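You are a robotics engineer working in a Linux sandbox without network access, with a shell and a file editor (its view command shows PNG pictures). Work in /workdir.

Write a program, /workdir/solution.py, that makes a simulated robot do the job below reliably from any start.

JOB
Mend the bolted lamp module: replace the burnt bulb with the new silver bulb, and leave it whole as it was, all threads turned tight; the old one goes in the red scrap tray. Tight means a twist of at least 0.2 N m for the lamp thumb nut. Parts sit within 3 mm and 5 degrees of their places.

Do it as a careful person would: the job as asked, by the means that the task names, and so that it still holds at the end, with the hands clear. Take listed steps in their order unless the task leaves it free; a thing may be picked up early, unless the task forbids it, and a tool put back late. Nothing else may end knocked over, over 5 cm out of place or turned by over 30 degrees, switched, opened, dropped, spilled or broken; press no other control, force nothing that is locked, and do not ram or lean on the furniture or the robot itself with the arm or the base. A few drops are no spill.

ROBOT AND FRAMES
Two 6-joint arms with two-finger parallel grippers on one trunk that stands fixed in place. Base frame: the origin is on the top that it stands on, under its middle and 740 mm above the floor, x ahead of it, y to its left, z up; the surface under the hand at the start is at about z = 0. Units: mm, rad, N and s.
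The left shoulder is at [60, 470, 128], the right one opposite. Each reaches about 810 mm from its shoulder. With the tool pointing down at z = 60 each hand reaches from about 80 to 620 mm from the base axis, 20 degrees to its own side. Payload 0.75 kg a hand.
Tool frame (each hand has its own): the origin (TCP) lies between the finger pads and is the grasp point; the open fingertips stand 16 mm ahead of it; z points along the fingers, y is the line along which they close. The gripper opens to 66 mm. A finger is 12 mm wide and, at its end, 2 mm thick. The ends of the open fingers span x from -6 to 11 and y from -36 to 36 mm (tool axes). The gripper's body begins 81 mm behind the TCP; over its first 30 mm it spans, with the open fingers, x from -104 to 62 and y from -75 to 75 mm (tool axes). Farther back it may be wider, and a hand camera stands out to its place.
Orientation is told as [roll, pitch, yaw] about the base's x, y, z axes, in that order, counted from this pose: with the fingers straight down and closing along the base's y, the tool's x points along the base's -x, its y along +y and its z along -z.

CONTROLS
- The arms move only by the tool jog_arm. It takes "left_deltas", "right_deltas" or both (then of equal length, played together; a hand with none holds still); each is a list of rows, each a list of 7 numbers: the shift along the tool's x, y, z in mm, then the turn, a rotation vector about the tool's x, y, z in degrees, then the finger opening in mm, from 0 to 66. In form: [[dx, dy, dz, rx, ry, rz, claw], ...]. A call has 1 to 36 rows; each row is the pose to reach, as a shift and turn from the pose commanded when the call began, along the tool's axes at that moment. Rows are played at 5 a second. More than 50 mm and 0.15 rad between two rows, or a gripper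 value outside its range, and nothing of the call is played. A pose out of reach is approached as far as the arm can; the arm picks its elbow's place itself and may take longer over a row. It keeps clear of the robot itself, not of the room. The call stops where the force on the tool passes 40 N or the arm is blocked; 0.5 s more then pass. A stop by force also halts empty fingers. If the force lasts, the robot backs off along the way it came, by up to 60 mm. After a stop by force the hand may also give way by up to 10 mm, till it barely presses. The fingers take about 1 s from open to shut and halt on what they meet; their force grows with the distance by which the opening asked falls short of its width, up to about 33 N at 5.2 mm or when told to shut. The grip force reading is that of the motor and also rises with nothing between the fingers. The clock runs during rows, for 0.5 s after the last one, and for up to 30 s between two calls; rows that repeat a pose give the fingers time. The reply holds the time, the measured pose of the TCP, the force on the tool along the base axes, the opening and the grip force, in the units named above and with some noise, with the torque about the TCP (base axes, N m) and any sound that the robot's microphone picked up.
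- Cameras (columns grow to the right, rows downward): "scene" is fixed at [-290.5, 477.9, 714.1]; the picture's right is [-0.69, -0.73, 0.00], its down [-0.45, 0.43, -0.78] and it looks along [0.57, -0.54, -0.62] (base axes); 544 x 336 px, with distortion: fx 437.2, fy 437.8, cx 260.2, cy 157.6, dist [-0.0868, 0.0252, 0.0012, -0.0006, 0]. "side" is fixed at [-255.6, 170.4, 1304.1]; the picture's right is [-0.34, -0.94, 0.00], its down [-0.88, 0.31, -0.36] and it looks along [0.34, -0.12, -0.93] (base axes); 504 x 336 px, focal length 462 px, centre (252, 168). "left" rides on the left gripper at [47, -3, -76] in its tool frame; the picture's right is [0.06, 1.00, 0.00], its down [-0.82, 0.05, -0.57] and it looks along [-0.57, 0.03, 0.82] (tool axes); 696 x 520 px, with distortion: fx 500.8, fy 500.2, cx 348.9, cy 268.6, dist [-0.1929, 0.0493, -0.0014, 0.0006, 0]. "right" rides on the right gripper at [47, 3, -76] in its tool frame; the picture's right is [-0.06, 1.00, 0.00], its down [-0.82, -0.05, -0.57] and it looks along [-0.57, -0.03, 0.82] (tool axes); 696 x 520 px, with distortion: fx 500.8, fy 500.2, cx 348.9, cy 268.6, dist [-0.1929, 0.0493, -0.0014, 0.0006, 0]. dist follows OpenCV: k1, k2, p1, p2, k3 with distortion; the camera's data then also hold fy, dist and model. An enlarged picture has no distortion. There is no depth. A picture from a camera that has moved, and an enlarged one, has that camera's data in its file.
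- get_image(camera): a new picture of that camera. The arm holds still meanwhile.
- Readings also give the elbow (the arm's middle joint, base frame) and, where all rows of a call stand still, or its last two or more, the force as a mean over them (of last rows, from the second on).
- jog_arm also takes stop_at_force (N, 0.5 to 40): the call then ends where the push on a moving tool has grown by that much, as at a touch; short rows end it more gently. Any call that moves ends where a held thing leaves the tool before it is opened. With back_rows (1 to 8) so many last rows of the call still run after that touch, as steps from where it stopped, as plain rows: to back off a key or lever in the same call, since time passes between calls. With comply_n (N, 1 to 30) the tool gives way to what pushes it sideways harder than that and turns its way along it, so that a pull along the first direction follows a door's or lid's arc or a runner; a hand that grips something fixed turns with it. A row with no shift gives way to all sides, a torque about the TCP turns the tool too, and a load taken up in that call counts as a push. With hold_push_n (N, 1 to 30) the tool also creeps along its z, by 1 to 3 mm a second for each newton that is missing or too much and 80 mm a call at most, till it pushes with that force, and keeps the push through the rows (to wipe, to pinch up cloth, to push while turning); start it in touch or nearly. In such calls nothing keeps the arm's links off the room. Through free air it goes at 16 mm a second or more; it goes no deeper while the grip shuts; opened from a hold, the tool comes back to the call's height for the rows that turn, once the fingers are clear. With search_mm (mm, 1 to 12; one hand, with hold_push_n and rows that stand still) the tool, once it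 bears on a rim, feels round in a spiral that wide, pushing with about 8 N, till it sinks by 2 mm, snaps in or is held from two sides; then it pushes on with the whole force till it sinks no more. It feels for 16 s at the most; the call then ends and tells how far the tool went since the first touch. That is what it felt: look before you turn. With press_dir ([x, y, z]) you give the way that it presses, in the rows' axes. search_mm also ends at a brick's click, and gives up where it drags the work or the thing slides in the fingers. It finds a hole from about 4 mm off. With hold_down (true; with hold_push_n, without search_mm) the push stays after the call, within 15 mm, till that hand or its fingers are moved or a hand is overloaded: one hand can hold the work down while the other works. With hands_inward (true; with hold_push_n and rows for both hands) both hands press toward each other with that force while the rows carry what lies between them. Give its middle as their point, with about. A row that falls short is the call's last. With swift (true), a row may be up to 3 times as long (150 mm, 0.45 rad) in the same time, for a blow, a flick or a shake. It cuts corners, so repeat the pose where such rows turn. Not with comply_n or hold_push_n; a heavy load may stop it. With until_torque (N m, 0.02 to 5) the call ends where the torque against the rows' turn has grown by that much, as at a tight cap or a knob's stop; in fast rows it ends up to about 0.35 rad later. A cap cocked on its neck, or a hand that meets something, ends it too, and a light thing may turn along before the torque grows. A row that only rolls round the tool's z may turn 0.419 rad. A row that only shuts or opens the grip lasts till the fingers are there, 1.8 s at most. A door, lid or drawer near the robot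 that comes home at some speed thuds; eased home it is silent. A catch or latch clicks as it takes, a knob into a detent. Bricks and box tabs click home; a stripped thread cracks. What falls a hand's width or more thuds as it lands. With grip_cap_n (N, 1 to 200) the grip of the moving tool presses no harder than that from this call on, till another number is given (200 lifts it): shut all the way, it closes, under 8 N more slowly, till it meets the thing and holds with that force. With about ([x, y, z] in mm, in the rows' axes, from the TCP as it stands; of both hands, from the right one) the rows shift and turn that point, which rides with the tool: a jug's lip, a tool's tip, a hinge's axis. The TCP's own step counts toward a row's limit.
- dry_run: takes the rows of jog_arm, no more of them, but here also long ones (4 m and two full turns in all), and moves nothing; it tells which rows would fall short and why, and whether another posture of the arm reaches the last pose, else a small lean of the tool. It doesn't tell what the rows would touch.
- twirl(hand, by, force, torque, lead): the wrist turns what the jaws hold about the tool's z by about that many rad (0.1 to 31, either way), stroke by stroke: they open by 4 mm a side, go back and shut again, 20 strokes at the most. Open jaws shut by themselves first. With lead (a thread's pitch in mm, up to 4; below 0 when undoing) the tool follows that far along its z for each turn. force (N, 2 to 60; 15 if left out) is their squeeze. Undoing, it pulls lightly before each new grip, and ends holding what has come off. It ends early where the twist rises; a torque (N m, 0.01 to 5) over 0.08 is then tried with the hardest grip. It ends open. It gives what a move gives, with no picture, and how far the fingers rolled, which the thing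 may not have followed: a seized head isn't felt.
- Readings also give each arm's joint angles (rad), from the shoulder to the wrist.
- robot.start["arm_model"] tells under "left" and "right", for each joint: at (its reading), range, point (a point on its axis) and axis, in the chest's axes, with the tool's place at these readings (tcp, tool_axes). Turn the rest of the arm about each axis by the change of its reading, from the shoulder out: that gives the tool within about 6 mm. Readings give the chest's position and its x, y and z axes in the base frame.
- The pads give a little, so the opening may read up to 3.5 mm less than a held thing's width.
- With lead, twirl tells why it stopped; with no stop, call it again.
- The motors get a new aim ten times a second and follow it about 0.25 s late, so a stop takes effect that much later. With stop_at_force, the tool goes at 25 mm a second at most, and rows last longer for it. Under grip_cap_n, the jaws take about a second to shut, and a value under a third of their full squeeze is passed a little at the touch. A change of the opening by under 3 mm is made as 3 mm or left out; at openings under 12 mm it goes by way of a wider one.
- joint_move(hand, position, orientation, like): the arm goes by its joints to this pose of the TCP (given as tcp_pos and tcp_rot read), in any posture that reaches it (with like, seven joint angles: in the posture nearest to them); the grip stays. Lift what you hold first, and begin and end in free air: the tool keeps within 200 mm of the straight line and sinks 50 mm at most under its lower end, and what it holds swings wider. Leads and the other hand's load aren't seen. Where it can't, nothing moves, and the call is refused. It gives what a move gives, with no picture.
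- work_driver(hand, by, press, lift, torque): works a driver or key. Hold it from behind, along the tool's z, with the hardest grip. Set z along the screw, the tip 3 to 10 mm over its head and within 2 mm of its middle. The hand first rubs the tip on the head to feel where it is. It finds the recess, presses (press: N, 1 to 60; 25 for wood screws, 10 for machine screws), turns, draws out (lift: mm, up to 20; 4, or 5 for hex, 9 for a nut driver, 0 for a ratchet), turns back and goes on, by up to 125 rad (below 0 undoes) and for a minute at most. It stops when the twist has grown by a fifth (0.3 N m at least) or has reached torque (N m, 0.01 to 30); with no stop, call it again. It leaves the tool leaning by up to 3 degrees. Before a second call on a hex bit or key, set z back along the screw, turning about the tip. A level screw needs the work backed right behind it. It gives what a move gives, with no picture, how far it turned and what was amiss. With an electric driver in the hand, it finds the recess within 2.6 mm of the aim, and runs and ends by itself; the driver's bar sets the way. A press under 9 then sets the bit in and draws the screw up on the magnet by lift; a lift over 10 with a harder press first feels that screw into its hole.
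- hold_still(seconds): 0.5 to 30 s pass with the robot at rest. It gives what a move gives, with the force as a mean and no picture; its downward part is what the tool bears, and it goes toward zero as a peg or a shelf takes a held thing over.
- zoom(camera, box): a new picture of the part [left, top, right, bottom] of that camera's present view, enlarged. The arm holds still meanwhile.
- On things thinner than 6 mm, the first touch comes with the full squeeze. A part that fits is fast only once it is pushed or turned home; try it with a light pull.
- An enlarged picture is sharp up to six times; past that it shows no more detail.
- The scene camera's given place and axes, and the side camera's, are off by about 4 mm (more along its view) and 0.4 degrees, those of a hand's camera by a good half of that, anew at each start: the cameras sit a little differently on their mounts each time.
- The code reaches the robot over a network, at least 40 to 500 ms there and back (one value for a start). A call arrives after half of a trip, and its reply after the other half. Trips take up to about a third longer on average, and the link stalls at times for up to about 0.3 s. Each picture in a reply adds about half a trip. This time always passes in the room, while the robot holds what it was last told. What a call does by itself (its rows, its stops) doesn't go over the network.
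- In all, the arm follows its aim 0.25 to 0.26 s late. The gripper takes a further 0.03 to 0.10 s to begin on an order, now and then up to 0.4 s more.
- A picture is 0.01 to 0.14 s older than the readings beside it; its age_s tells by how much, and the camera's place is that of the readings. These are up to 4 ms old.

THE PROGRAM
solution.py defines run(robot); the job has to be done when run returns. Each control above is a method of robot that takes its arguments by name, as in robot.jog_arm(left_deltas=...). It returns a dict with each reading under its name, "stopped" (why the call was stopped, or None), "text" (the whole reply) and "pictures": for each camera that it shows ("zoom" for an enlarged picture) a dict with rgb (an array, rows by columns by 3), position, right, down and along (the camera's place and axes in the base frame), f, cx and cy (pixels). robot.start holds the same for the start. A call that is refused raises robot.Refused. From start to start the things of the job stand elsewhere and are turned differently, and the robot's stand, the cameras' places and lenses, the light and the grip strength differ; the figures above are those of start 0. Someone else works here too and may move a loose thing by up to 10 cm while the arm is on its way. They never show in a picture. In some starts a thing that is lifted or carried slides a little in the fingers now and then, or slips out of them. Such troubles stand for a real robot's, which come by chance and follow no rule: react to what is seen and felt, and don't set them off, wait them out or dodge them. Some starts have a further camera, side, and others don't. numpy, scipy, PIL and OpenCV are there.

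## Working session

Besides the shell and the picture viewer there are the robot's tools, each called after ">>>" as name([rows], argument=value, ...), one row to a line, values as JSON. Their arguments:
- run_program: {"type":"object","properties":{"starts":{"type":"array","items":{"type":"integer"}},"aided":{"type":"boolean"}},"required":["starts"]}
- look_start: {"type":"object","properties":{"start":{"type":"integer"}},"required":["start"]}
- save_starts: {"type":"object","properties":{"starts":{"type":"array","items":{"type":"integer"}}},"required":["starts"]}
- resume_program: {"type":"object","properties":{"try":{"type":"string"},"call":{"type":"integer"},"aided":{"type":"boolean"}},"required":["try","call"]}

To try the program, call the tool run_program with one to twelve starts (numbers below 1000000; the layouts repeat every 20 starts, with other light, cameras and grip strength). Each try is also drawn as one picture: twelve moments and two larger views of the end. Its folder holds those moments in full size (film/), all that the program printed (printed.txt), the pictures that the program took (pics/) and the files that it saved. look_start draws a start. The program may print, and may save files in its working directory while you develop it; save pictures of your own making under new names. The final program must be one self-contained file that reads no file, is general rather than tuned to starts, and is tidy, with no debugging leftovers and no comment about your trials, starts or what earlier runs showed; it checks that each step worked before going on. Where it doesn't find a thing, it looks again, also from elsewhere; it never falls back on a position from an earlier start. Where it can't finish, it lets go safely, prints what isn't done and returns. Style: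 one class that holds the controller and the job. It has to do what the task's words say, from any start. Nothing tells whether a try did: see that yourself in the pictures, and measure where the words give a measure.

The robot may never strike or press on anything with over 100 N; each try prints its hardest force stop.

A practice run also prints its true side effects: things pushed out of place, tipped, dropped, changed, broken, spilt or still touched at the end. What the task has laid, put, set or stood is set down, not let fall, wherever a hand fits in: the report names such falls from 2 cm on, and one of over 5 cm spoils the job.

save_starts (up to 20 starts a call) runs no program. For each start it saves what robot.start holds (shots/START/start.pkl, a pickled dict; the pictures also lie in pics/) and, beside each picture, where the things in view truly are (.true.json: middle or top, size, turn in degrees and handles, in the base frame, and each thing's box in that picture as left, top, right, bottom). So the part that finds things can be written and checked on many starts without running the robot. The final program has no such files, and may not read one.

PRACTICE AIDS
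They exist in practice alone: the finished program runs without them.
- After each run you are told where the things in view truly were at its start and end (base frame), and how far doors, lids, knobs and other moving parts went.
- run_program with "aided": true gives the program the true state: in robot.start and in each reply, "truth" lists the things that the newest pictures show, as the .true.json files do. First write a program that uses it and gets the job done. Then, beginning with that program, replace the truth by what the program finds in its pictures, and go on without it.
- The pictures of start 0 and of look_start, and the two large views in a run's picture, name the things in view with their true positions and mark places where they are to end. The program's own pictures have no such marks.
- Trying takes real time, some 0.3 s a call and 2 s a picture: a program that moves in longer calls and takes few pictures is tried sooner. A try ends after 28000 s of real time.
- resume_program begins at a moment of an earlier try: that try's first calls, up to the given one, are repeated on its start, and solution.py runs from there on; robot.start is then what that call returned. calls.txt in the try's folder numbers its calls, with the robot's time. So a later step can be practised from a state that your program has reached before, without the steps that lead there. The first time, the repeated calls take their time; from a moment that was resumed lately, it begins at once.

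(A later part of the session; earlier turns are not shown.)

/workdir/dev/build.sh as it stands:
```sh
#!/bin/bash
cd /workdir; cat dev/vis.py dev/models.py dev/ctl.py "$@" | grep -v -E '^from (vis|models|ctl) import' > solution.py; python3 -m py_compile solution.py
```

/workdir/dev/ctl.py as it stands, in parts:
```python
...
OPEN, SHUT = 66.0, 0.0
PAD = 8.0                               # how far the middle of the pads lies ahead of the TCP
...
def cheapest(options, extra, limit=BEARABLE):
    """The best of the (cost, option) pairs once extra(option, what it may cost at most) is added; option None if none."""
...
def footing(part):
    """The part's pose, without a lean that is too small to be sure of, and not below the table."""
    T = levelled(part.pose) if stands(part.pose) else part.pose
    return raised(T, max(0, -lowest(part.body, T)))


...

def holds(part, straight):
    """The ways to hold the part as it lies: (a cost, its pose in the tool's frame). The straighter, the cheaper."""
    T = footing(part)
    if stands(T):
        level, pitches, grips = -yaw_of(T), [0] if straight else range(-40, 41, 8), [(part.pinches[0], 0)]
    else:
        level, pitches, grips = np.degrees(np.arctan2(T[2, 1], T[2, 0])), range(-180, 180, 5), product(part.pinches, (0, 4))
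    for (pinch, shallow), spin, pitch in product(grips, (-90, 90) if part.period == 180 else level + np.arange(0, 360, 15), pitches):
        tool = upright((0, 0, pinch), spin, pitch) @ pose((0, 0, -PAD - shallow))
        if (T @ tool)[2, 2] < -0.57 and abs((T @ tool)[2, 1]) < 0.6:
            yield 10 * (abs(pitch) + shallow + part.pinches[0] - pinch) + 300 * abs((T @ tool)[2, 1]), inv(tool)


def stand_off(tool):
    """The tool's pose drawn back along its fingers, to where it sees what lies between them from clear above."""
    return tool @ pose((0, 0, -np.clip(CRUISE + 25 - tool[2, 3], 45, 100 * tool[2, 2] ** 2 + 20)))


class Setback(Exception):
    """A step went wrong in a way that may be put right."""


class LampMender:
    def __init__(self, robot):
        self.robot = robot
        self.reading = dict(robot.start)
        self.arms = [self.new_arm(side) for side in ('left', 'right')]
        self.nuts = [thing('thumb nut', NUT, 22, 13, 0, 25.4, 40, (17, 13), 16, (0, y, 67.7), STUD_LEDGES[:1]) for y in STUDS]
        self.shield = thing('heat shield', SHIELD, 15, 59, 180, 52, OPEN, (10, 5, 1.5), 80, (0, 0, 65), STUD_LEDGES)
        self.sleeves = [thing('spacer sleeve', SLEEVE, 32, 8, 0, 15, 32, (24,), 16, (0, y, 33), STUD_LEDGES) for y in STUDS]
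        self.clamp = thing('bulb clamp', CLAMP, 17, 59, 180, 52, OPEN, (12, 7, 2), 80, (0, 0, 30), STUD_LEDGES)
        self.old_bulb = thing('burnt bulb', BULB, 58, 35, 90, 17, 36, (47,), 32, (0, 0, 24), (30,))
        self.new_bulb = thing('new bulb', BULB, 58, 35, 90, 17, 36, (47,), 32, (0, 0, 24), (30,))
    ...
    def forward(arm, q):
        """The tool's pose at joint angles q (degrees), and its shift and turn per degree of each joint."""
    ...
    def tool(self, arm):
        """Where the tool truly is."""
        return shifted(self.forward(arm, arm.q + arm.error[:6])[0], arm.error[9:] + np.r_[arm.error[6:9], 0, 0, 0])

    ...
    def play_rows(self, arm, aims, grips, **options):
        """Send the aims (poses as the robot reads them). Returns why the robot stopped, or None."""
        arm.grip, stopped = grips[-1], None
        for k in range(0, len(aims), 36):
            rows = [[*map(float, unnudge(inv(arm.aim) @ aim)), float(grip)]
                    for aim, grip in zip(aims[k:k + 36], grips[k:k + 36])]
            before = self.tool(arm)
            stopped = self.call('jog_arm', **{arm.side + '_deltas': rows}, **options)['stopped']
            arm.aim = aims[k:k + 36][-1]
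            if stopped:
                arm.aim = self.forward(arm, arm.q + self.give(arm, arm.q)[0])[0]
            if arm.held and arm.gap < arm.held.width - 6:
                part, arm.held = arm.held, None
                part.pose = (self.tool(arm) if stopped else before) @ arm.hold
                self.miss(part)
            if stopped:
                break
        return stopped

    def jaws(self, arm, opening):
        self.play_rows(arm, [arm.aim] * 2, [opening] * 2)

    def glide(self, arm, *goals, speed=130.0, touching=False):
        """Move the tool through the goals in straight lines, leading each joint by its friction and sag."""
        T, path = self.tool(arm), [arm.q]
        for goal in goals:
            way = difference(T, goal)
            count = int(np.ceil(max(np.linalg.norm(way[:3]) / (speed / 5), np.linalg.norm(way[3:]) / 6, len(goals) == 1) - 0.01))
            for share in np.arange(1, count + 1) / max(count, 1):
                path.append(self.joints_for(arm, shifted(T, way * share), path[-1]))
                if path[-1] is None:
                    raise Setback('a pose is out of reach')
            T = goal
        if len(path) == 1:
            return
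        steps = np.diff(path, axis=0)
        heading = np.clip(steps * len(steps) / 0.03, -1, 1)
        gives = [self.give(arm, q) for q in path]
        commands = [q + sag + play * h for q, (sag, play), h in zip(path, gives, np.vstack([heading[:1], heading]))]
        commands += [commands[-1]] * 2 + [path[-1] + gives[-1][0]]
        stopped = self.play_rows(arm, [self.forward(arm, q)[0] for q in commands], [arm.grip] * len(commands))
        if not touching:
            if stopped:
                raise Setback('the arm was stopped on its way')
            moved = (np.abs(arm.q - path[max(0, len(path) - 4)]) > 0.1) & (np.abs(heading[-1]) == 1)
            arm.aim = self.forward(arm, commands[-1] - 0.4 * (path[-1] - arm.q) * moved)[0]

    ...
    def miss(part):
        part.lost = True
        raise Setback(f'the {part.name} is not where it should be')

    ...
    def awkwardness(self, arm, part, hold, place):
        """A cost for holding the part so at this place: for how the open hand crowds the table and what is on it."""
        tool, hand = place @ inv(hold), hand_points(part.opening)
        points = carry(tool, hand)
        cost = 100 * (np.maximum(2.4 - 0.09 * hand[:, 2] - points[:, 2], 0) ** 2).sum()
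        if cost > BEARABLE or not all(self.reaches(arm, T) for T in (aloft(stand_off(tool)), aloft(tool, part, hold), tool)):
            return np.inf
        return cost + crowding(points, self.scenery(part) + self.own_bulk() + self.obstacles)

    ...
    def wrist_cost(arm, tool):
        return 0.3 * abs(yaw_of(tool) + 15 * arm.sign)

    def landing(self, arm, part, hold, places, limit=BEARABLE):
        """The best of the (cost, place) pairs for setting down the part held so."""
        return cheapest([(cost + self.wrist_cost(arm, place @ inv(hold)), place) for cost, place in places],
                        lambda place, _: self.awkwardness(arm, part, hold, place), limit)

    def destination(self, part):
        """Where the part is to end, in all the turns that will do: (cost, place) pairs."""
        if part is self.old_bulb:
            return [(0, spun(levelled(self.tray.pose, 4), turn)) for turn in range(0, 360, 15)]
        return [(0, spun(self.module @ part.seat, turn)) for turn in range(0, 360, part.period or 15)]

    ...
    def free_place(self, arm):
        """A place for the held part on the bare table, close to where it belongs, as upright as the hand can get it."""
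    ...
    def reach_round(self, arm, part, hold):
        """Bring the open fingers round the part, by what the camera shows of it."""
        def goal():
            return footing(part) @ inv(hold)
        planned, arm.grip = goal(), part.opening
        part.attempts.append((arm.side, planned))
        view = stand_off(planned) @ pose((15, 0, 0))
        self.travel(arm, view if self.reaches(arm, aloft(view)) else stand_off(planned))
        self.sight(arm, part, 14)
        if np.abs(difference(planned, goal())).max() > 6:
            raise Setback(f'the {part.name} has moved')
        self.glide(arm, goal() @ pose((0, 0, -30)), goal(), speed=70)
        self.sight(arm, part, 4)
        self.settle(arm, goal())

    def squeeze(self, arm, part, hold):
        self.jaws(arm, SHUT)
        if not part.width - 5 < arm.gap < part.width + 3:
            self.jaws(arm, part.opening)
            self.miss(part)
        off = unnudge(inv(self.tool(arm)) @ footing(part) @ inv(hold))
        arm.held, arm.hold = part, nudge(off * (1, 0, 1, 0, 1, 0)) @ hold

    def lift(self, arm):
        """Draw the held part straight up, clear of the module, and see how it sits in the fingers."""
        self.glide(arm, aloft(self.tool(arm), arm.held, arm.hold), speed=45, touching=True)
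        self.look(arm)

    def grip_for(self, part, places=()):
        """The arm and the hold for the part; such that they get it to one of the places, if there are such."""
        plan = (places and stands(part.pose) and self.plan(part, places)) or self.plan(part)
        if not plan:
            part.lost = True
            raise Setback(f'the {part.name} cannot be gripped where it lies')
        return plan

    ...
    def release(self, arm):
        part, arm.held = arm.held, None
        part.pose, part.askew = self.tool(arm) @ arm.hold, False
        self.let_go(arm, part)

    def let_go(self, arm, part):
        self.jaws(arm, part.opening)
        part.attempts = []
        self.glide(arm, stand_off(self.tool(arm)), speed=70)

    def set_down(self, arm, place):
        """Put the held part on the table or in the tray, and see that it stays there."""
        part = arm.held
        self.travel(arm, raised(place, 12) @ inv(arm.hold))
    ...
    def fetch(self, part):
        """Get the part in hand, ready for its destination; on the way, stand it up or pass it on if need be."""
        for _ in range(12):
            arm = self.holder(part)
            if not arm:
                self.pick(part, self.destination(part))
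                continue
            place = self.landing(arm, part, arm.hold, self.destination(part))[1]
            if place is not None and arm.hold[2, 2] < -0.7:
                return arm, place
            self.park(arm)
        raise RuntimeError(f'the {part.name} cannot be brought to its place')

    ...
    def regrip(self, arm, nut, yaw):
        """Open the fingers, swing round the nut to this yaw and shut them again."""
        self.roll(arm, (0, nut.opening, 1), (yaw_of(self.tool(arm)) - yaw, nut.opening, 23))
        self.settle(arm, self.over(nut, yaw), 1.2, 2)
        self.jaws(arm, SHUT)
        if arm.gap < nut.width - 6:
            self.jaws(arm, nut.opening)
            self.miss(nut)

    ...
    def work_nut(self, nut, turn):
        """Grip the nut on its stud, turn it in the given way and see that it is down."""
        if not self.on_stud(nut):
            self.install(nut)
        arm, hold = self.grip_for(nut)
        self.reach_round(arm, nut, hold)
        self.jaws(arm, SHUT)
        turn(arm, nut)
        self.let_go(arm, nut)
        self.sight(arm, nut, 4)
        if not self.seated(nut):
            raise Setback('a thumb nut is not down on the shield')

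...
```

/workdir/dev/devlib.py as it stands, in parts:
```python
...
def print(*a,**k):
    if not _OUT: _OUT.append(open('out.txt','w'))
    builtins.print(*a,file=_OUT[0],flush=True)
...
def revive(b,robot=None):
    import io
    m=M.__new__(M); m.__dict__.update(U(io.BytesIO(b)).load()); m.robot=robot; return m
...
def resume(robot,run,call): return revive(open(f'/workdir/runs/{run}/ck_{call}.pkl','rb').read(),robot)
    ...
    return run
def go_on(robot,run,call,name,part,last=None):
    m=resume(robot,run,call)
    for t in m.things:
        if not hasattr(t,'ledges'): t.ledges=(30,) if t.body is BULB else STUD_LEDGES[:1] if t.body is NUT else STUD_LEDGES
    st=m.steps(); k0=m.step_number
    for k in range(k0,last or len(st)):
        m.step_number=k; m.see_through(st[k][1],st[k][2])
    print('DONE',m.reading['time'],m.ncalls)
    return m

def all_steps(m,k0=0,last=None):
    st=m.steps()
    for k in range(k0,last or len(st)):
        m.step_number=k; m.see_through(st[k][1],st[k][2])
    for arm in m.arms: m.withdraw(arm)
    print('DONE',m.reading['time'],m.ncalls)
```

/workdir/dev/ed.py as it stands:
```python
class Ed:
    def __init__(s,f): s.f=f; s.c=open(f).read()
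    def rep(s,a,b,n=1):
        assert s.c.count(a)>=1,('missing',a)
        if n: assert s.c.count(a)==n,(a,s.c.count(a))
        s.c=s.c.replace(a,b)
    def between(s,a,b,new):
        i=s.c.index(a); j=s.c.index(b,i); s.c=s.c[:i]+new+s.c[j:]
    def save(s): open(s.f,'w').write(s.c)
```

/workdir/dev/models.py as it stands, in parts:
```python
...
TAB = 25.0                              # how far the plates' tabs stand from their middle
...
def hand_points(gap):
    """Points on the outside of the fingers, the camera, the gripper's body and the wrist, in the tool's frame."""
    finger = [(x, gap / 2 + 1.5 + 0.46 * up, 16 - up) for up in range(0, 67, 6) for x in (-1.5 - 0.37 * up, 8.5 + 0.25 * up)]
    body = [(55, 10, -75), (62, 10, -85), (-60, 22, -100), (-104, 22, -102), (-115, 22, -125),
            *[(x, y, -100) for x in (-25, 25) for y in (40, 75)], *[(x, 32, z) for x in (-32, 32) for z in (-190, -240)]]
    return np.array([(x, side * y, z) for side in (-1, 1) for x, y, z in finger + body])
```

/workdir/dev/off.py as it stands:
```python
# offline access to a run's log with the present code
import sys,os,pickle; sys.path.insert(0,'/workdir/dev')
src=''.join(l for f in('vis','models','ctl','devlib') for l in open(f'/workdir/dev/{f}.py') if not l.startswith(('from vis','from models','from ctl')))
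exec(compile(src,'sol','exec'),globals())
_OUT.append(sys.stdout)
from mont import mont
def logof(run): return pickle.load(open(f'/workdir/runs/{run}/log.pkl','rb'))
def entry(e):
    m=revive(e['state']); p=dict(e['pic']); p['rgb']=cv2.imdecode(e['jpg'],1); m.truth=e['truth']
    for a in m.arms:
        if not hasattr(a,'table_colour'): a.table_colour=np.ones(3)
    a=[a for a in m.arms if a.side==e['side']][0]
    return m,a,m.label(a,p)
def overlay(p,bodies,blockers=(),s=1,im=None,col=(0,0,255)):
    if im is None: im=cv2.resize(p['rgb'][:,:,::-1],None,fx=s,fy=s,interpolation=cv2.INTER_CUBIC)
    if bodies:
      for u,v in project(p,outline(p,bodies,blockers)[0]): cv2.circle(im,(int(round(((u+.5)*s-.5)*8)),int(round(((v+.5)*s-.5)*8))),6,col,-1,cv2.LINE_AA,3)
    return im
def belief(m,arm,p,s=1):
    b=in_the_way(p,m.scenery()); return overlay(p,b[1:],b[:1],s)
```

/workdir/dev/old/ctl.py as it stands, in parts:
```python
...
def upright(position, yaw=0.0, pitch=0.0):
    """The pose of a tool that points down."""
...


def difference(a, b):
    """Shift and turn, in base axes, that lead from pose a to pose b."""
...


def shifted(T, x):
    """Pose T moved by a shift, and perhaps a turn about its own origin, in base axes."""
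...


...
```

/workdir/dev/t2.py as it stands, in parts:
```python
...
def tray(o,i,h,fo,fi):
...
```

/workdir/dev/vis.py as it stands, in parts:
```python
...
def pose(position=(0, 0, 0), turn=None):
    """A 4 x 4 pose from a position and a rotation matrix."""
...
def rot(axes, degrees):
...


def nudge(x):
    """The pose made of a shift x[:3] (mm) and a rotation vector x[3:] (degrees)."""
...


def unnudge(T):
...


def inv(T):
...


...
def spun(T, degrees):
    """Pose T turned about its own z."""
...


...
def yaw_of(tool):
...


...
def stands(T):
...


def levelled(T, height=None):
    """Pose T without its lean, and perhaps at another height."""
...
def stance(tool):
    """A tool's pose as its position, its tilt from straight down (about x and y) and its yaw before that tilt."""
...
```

```bash
cd /workdir/dev; python3 - <<'E'
from ed import Ed
c=Ed('ctl.py')
c.between("def holds(part, straight):","def stand_off",'''def holds(part, straight):
    """The ways to hold the part as it lies: (a cost, its pose in the tool's frame). The straighter, the cheaper."""
    T = footing(part)
    if stands(T):
        level, pitches, grips = -yaw_of(T), [0] if straight else range(-40, 41, 8), [(part.pinches[0], 0)]
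    else:
        level, pitches, grips = np.degrees(np.arctan2(T[2, 1], T[2, 0])), range(-180, 180, 5), product(part.pinches, (0, 4))
    spins = (-90, 90) if part.period == 180 else level + np.arange(0, 360, 15)
    ways = [(10 * (abs(pitch) + shallow + part.pinches[0] - pinch), upright((0, 0, pinch), spin, pitch) @ pose((0, 0, -shallow)))
            for (pinch, shallow), spin, pitch in product(grips, spins, pitches)]
    if part.period == 180:
        ways += [(1000 + 10 * (abs(pitch) + roll), pose((side * TAB, 0, part.height - 1), rot('y', side * roll)) @ upright((0, 0, 0), spin, pitch))
                 for side, roll, spin, pitch in product((-1, 1), (0, 10, 20), spins, range(-24, 25, 8))]
    for cost, pads in ways:
        if (T @ pads)[2, 2] < -0.57 and abs((T @ pads)[2, 1]) < 0.6:
            yield cost + 300 * abs((T @ pads)[2, 1]), pose((0, 0, PAD)) @ inv(pads)


def by_tab(hold):
    """Whether a plate is held by one tab only, as it is where there is no room to reach round both."""
    return abs(hold[1, 3]) > TAB / 2


def width_in(part, hold):
    return 2 if by_tab(hold) else part.width


def opening_for(part, hold):
    return 16 if by_tab(hold) else part.opening


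''')
c.rep("if arm.held and arm.gap < arm.held.width - 6:","if arm.held and (arm.gap < width_in(arm.held, arm.hold) - 6 or 'left the tool' in (stopped or '')):")
c.rep("tool, hand = place @ inv(hold), hand_points(part.opening)","tool, hand = place @ inv(hold), hand_points(opening_for(part, hold))")
c.rep("planned, arm.grip = goal(), part.opening","planned, arm.grip = goal(), opening_for(part, hold)")
c.between("    def squeeze(self","    def lift(",'''    def squeeze(self, arm, part, hold):
        self.jaws(arm, SHUT)
        if not -5 < arm.gap - width_in(part, hold) < 3:
            self.let_go(arm, opening_for(part, hold))
            self.miss(part)
        off = unnudge(inv(self.tool(arm)) @ footing(part) @ inv(hold))
        if by_tab(hold):
            off[3] = -np.degrees(np.arctan(hold[2, 0] / hold[1, 0]))
        pads = pose((0, 0, PAD))
        arm.held, arm.hold = part, pads @ nudge(off * (1, 0, 1, by_tab(hold), 1, 0)) @ inv(pads) @ hold

''')
c.rep("""        self.let_go(arm, part)

    def let_go(self, arm, part):
        self.jaws(arm, part.opening)
        part.attempts = []
""","""        part.attempts = []
        self.let_go(arm, opening_for(part, arm.hold))

    def let_go(self, arm, opening):
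        self.jaws(arm, opening)
""")
c.rep("        self.let_go(arm, nut)\n","        nut.attempts = []\n        self.let_go(arm, nut.opening)\n")
c.rep("""            self.jaws(arm, nut.opening)
            self.miss(nut)""","""            self.let_go(arm, nut.opening)
            self.miss(nut)""")
c.rep("if place is not None and arm.hold[2, 2] < -0.7:","if place is not None and arm.hold[2, 2] < -0.7 and not by_tab(arm.hold):")
c.rep("""        stopped = self.play_rows(arm, [self.forward(arm, q)[0] for q in commands], [arm.grip] * len(commands))
""","""        aims = [arm.aim]
        for aim in (self.forward(arm, q)[0] for q in commands):
            way = difference(aims[-1], aim)
            count = 1 + int(max(np.linalg.norm(way[:3]) / 48, np.linalg.norm(way[3:]) / 8.3))
            aims += [shifted(aims[-1], way * (k + 1) / count) for k in range(count)]
        stopped = self.play_rows(arm, aims[1:], [arm.grip] * len(aims[1:]))
""")
c.rep("""            return [(0, spun(levelled(self.tray.pose, 4), turn)) for turn in range(0, 360, 15)]
""","""            return [(3 * np.hypot(*shift), levelled(self.tray.pose, 4) @ pose((*shift, 0), rot('z', turn)))
                    for shift in ((0, 0), (20, 0), (-20, 0), (0, 20), (0, -20)) for turn in range(0, 360, 15)]
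""")
c.save()
E
python3 - <<'E'
from off import *
m=revive(open('/workdir/runs/025_start129/ck_293.pkl','rb').read())
part=m.clamp; st=footing(part); m.clamp.lost=False
arm,h=m.grip_for(part,m.destination(part)); print(arm.side,stance(st@inv(h)),by_tab(h),m.awkwardness(arm,part,h,st)); print(h)
off=np.zeros(6); off[3]=-np.degrees(np.arctan(h[2,0]/h[1,0])); pads=pose((0,0,PAD)); h2=pads@nudge(off)@inv(pads)@h; print(h2)
arm.held,arm.hold=part,h2; m.free_place(arm)
E
grep -n "def holder" -A2 ctl.py
```

```text
  plan 0.4s None
  plan 0.1s left
left [400.01 324.24  23.88 -10.    -0.05   0.29] True 0.0
[[ -0.     1.     0.     0.  ]
 [  0.98   0.    -0.17 -21.84]
 [ -0.17   0.    -0.98  28.1 ]
 [  0.     0.     0.     1.  ]]
[[ -0.   1.   0.   0.]
 [  1.   0.  -0. -25.]
 [ -0.   0.  -1.  24.]
 [  0.   0.   0.   1.]]
  free_place 1.0s [336. 324.   0.   0.   0.  90.]
804:    def holder(self, part):
805-        return next((arm for arm in self.arms if arm.held is part), None)
806-
```

```bash
cd /workdir/dev; python3 - <<'E'
from ed import Ed
c=Ed('ctl.py')
c.rep('''        """The best of the (cost, place) pairs for setting down the part held so."""
        return cheapest([(cost + self.wrist_cost(arm, place @ inv(hold)), place) for cost, place in places],
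                        lambda place, _: self.awkwardness(arm, part, hold, place), limit)
''','''        """The best of the (cost, place) pairs for setting down the part held so, with room for its proper grip."""
        ways = [hold] + [shifted(hold, (0, -hold[1, 3], 0))] * bool(by_tab(hold))
        return cheapest([(cost + self.wrist_cost(arm, place @ inv(hold)), place) for cost, place in places],
                        lambda place, _: sum(self.awkwardness(arm, part, way, place) for way in ways), limit)
''')
c.save()
d=Ed('devlib.py')
d.between("def go_on(","def all_steps",'''def go_on(robot,cases,last=None):
    import glob
    t=robot.start['time']
    run,call=min(cases,key=lambda c:abs(resume(robot,*c).reading['time']-t))
    m=resume(robot,run,call); print('resumed',run,call)
    all_steps(m,m.step_number,last and m.step_number+last)
''')
d.save()
E
cat > e21.py <<'E'
@guarded
def run(robot):
    go_on(robot,[('025_start129',293),('025_start132',231)],2)
E
./build.sh dev/devlib.py dev/e21.py; sed -n 292,295p ../runs/025_start129/calls.txt | cut -c1-100
```

```text
292 634.8 s jog_arm
293 634.9 s get_image
294 668.7 s jog_arm
295 668.8 s get_image
```

>>> resume_program(try="025_start129", call=293, aided=true)

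```text
start 129: the program ran to its end; ended at 862 s after 95 calls; force stops 0; side effects: none; picture: runs/026_start129/film.png
truly, at the start (base frame, mm): new silver bulb middle [91.0, 194.0, 28.0], turned -24.0 degrees; bulb clamp middle [150.0, 50.0, 39.0], turned -90.0 degrees; heat shield middle [150.0, 50.0, 72.0], turned -90.0 degrees; spacer sleeve middle [150.0, 92.0, 49.0], turned -90.0 degrees; lamp thumb nut middle [150.0, 92.0, 79.0], turned -90.0 degrees; lamp thumb nut middle [150.0, 8.0, 79.0], turned -90.0 degrees; burnt bulb middle [150.0, 50.0, 52.0], turned -90.0 degrees; red scrap tray top [170.0, -240.0, 4.0], turned -90.0 degrees; lamp module leaflet middle [384.0, 15.0, 133.0], turned -98.0 degrees; red scrap tray middle [170.0, -240.0, 18.0], turned -90.0 degrees
truly, at the end (base frame, mm): new silver bulb middle [150.0, 50.0, 52.0], turned 0.0 degrees; bulb clamp middle [151.0, 50.0, 39.0], turned -90.0 degrees; heat shield middle [163.0, 285.0, 8.0], turned 1.0 degrees; spacer sleeve middle [247.0, 166.0, 16.0], turned -134.0 degrees; spacer sleeve middle [150.0, 7.0, 49.0], turned -87.0 degrees; lamp thumb nut middle [186.0, 200.0, 11.0], turned -22.0 degrees; lamp thumb nut middle [248.0, 57.0, 11.0], turned -83.0 degrees; burnt bulb middle [169.0, -242.0, 32.0], turned -91.0 degrees; red scrap tray top [170.0, -240.0, 4.0], turned -90.0 degrees; red scrap tray middle [170.0, -240.0, 18.0], turned -90.0 degrees; lamp module leaflet middle [384.0, 15.0, 133.0], turned -98.0 degrees
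```

>>> resume_program(try="025_start132", call=231, aided=true)

```text
start 132: the program ran to its end; ended at 562 s after 38 calls; force stops 0; side effects: none; picture: runs/027_start132/film.png
truly, at the start (base frame, mm): new silver bulb middle [195.0, 403.0, 28.0], turned -165.0 degrees; bulb clamp middle [200.0, 150.0, 39.0], turned -90.0 degrees; heat shield middle [200.0, 150.0, 72.0], turned -90.0 degrees; spacer sleeve middle [200.0, 108.0, 49.0], turned -90.0 degrees; lamp thumb nut middle [200.0, 192.0, 79.0], turned -90.0 degrees; lamp thumb nut middle [200.0, 108.0, 79.0], turned -90.0 degrees; burnt bulb middle [200.0, 150.0, 52.0], turned -90.0 degrees; red scrap tray top [220.0, -140.0, 4.0], turned -90.0 degrees; lamp module leaflet middle [399.0, 182.0, 133.0], turned -102.0 degrees; red scrap tray middle [220.0, -140.0, 18.0], turned -90.0 degrees
truly, at the end (base frame, mm): new silver bulb middle [200.0, 150.0, 52.0], turned -90.0 degrees; bulb clamp middle [269.0, 311.0, 9.0], turned -91.0 degrees; heat shield middle [98.0, 170.0, 8.0], turned -91.0 degrees; spacer sleeve middle [112.0, 278.0, 16.0], turned -106.0 degrees; spacer sleeve middle [204.0, 11.0, 16.0], turned -120.0 degrees; lamp thumb nut middle [196.0, 298.0, 11.0], turned -176.0 degrees; lamp thumb nut middle [143.0, 1.0, 11.0], turned -12.0 degrees; burnt bulb middle [220.0, -140.0, 32.0], turned -150.0 degrees; red scrap tray top [220.0, -140.0, 4.0], turned -90.0 degrees; lamp module leaflet middle [399.0, 182.0, 133.0], turned -102.0 degrees; red scrap tray middle [220.0, -140.0, 18.0], turned -90.0 degrees
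```

```bash
cd /workdir; sed 's/  */ /g; s/\[ /[/g; s/wide [0-9./]* //' runs/026_start129/out.txt | cut -c1-150 | sed -n 1,48p; N=14 python3 dev/sm.py 027 | cut -c1-170
```

```text
resumed 025_start129 293
== checkpoint RECOVER bulb clamp call 293 t 634.8
 [0] module 0.00/0 no
 [0] sightings 57.9s [[364.0, 298.0, 11.0], [432.0, 296.0, 8.0]] [400. 298. -4.] lean 1; [608. 337. 21.] lean 125; TRUE [382.0, 283.0, 9.0] 1.0 0
 [1] module 0.00/0 no
 [1] sightings 54.2s [[363.0, 303.0, 9.0], [433.0, 304.0, 7.0]] [400. 297. -2.] lean 1; [318. 311. 32.] lean 140; TRUE [382.0, 283.0, 9.0] 1.0 0
 [1] confirm 12.1 0.75/445 [400. 298. -4.] lean 1
 [1] confirm 12.1 0.75/445 [400. 298. -4.] lean 1
== checkpoint install bulb clamp call 297 t 672.8
 plan 0.6s None
 plan 0.1s left
 reach left bulb clamp [399.84 324.36 23.88 -10. -0.03 0.17] pitch 10
 [2] module 0.00/0 no
 [2] locate bulb clamp True 0.66/413 [-0.56 0.03 2.24 1.37 1.16 0.06] mine [399.4 297.8 7.2] yaw 90 lean 1.1 true [382.0, 283.0, 9.0] 1.0 0
 [3] module 0.00/0 no
 [3] locate bulb clamp True 0.56/343 [-0.26 -0.46 0.24 -0.53 0.12 -0.06] mine [399.1 297.5 7.4] yaw 90 lean 0.6 true [382.0, 283.0, 9.0] 1.0 0
 touch [0.48 -0.24 -0.44 -0.17 0.03 0.05] [0.3, -0.7, -0.8]
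 [4] hold 0.63/221 [-0.33 0.27 1.43 -0. -0.18 -0.17] mine [398.9 297. 110.7] yaw 90 lean 9.6 true [382.0, 283.0, 112.0] 1.0 10
 [4] module 0.00/0 no
 free_place 0.6s [336. 324. 0. 0. 0. 90.]
 [5] hold 0.69/221 [0.11 0.07 -0.06 -0.24 0.39 -0.07] mine [336.1 323.4 107.9] yaw 90 lean 0.5 true [319.0, 309.0, 109.0] 1.0 0
 [5] module 0.00/0 no
 set_down [336. 324. 0.] lean 0 [335.5 348.77 25.05 -0.25 -0.68 -0.19]
 [6] hold 0.64/218 [0.04 -0.14 0.26 0.04 1. 0.46] mine [335.3 325.1 21. ] yaw 89 lean 0.9 true [318.0, 311.0, 23.0] 0.0 0
 [6] module 0.00/0 no
 touch [1.15 1.09 0.66 -0.04 -0.35 0.02] [0.8, -1.4, 1.6]
 [7] module 0.00/0 no
 [7] locate bulb clamp True 0.76/315 [0.72 0.32 -2.43 0.2 -0.05 0.04] mine [335.4 323.2 6.1] yaw 90 lean 0.2 true [318.0, 308.0, 9.0] 1.0 0
 plan 0.0s left
 reach left bulb clamp [335.41 323.25 20. 0. -0. 0.02] pitch 0
 [8] module 0.00/0 no
 [8] locate bulb clamp True 0.71/365 [0.39 -0.07 -0.46 -0.38 -0.85 0.32] mine [335.7 323.2 5.6] yaw 90 lean 0.9 true [318.0, 308.0, 9.0] 1.0 0
 [9] module 0.00/0 no
 [9] locate bulb clamp True 0.51/384 [-0.54 -0.32 1.11 1.12 0.16 0.17] mine [335.1 322.7 6.7] yaw 91 lean 1.2 true [318.0, 308.0, 9.0] 1.0 0
 touch [-0.34 -0.36 1.46 -0.24 -0.16 -0.14] [5.0, -1.7, -0.6]
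 [10] hold 0.55/366 [-0.06 0.13 1.3 -0.47 -0.36 0.14] mine [335.5 323.2 104.8] yaw 91 lean 0.8 true [318.0, 309.0, 106.0] 1.0 0
 [10] module 0.00/0 no
== checkpoint insert call 321 t 745.5
 [11] hold 0.56/366 [-0.02 -0.06 -0.3 0.17 0.12 -0.03] mine [165.3 65.8 109.1] yaw -0 lean 0.6 true [150.0, 51.0, 110.0] -90.0 1
 [11] module 0.60/270 [0.01 0.54 -0.34 0.2 0.01 -0.03]
 touch [-0.28 0.67 -0.74 -0.04 -0.03 -0.1 ] [0.8, -4.8, -0.8]
 [12] hold 0.55/366 [0.01 0.02 -0.12 -0.03 0.22 0.1 ] mine [165.9 64.4 92.4] yaw -0 lean 0.3 true [150.0, 49.0, 93.0] -90.0 0
 [12] module 0.59/219 [-0.11 0.12 -0.15 0.09 -0. 0.04]
 settle 8 [-0.62 0.19 -0.64 -0.61 -0.62 -0.05]
 touch [-0.88 0.48 -0.88 0.19 0.21 -0.09] [1.4, -5.8, 0.0]
 touch [0.12 0.82 -0.01 -0.08 -0.22 0.04] [-1.0, 2.7, -2.7]
 [13] hold 0.54/351 [0. 0.01 0.06 -0.01 -0.14 -0.03] mine [165.4 64.3 80. ] yaw -0 lean 0.2 true [150.0, 49.0, 81.0] -90.0 0
 [13] module 0.59/185 [0.06 -0.41 0.17 0.03 -0. 0. ]
##### 027_start132
install new bulb call 247       |DONE 561.5 269
```

```bash
cd /workdir && ls dev && cat dev/build.sh && wc -l dev/vis.py dev/models.py dev/ctl.py && ls runs | tail -5
```

```text
an1.py
an2.py
an3.py
an4.py
an5.py
an6.py
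an7.py
ba.pkl
ba.py
ba0.py
base.py
bav.py
build.sh
chaos.py
cov.py
ctl.py
dbg.py
devlib.py
e1.py
e10.py
e11.py
e12.py
e13.py
e14.py
e15.py
e16.py
e17.py
e18.py
e19.py
e2.py
e20.py
e21.py
e3.py
e4.py
e5.py
e6.py
e7.py
e8.py
e9.py
ed.py
grid.py
kin.py
lg.py
models.py
mont.py
off.py
old
part1.txt
pm.py
poses4.pkl
rc.sh
sm.py
t1.py
t10.py
t10s.py
t2.py
t3.py
t4.py
t5.py
t6.py
t7.py
t8.py
t9.py
vis.py
#!/bin/bash
cd /workdir; cat dev/vis.py dev/models.py dev/ctl.py "$@" | grep -v -E '^from (vis|models|ctl) import' > solution.py; python3 -m py_compile solution.py
  412 dev/vis.py
   68 dev/models.py
 1122 dev/ctl.py
 1602 total
025_start133
025_start136
025_start139
026_start129
027_start132
```

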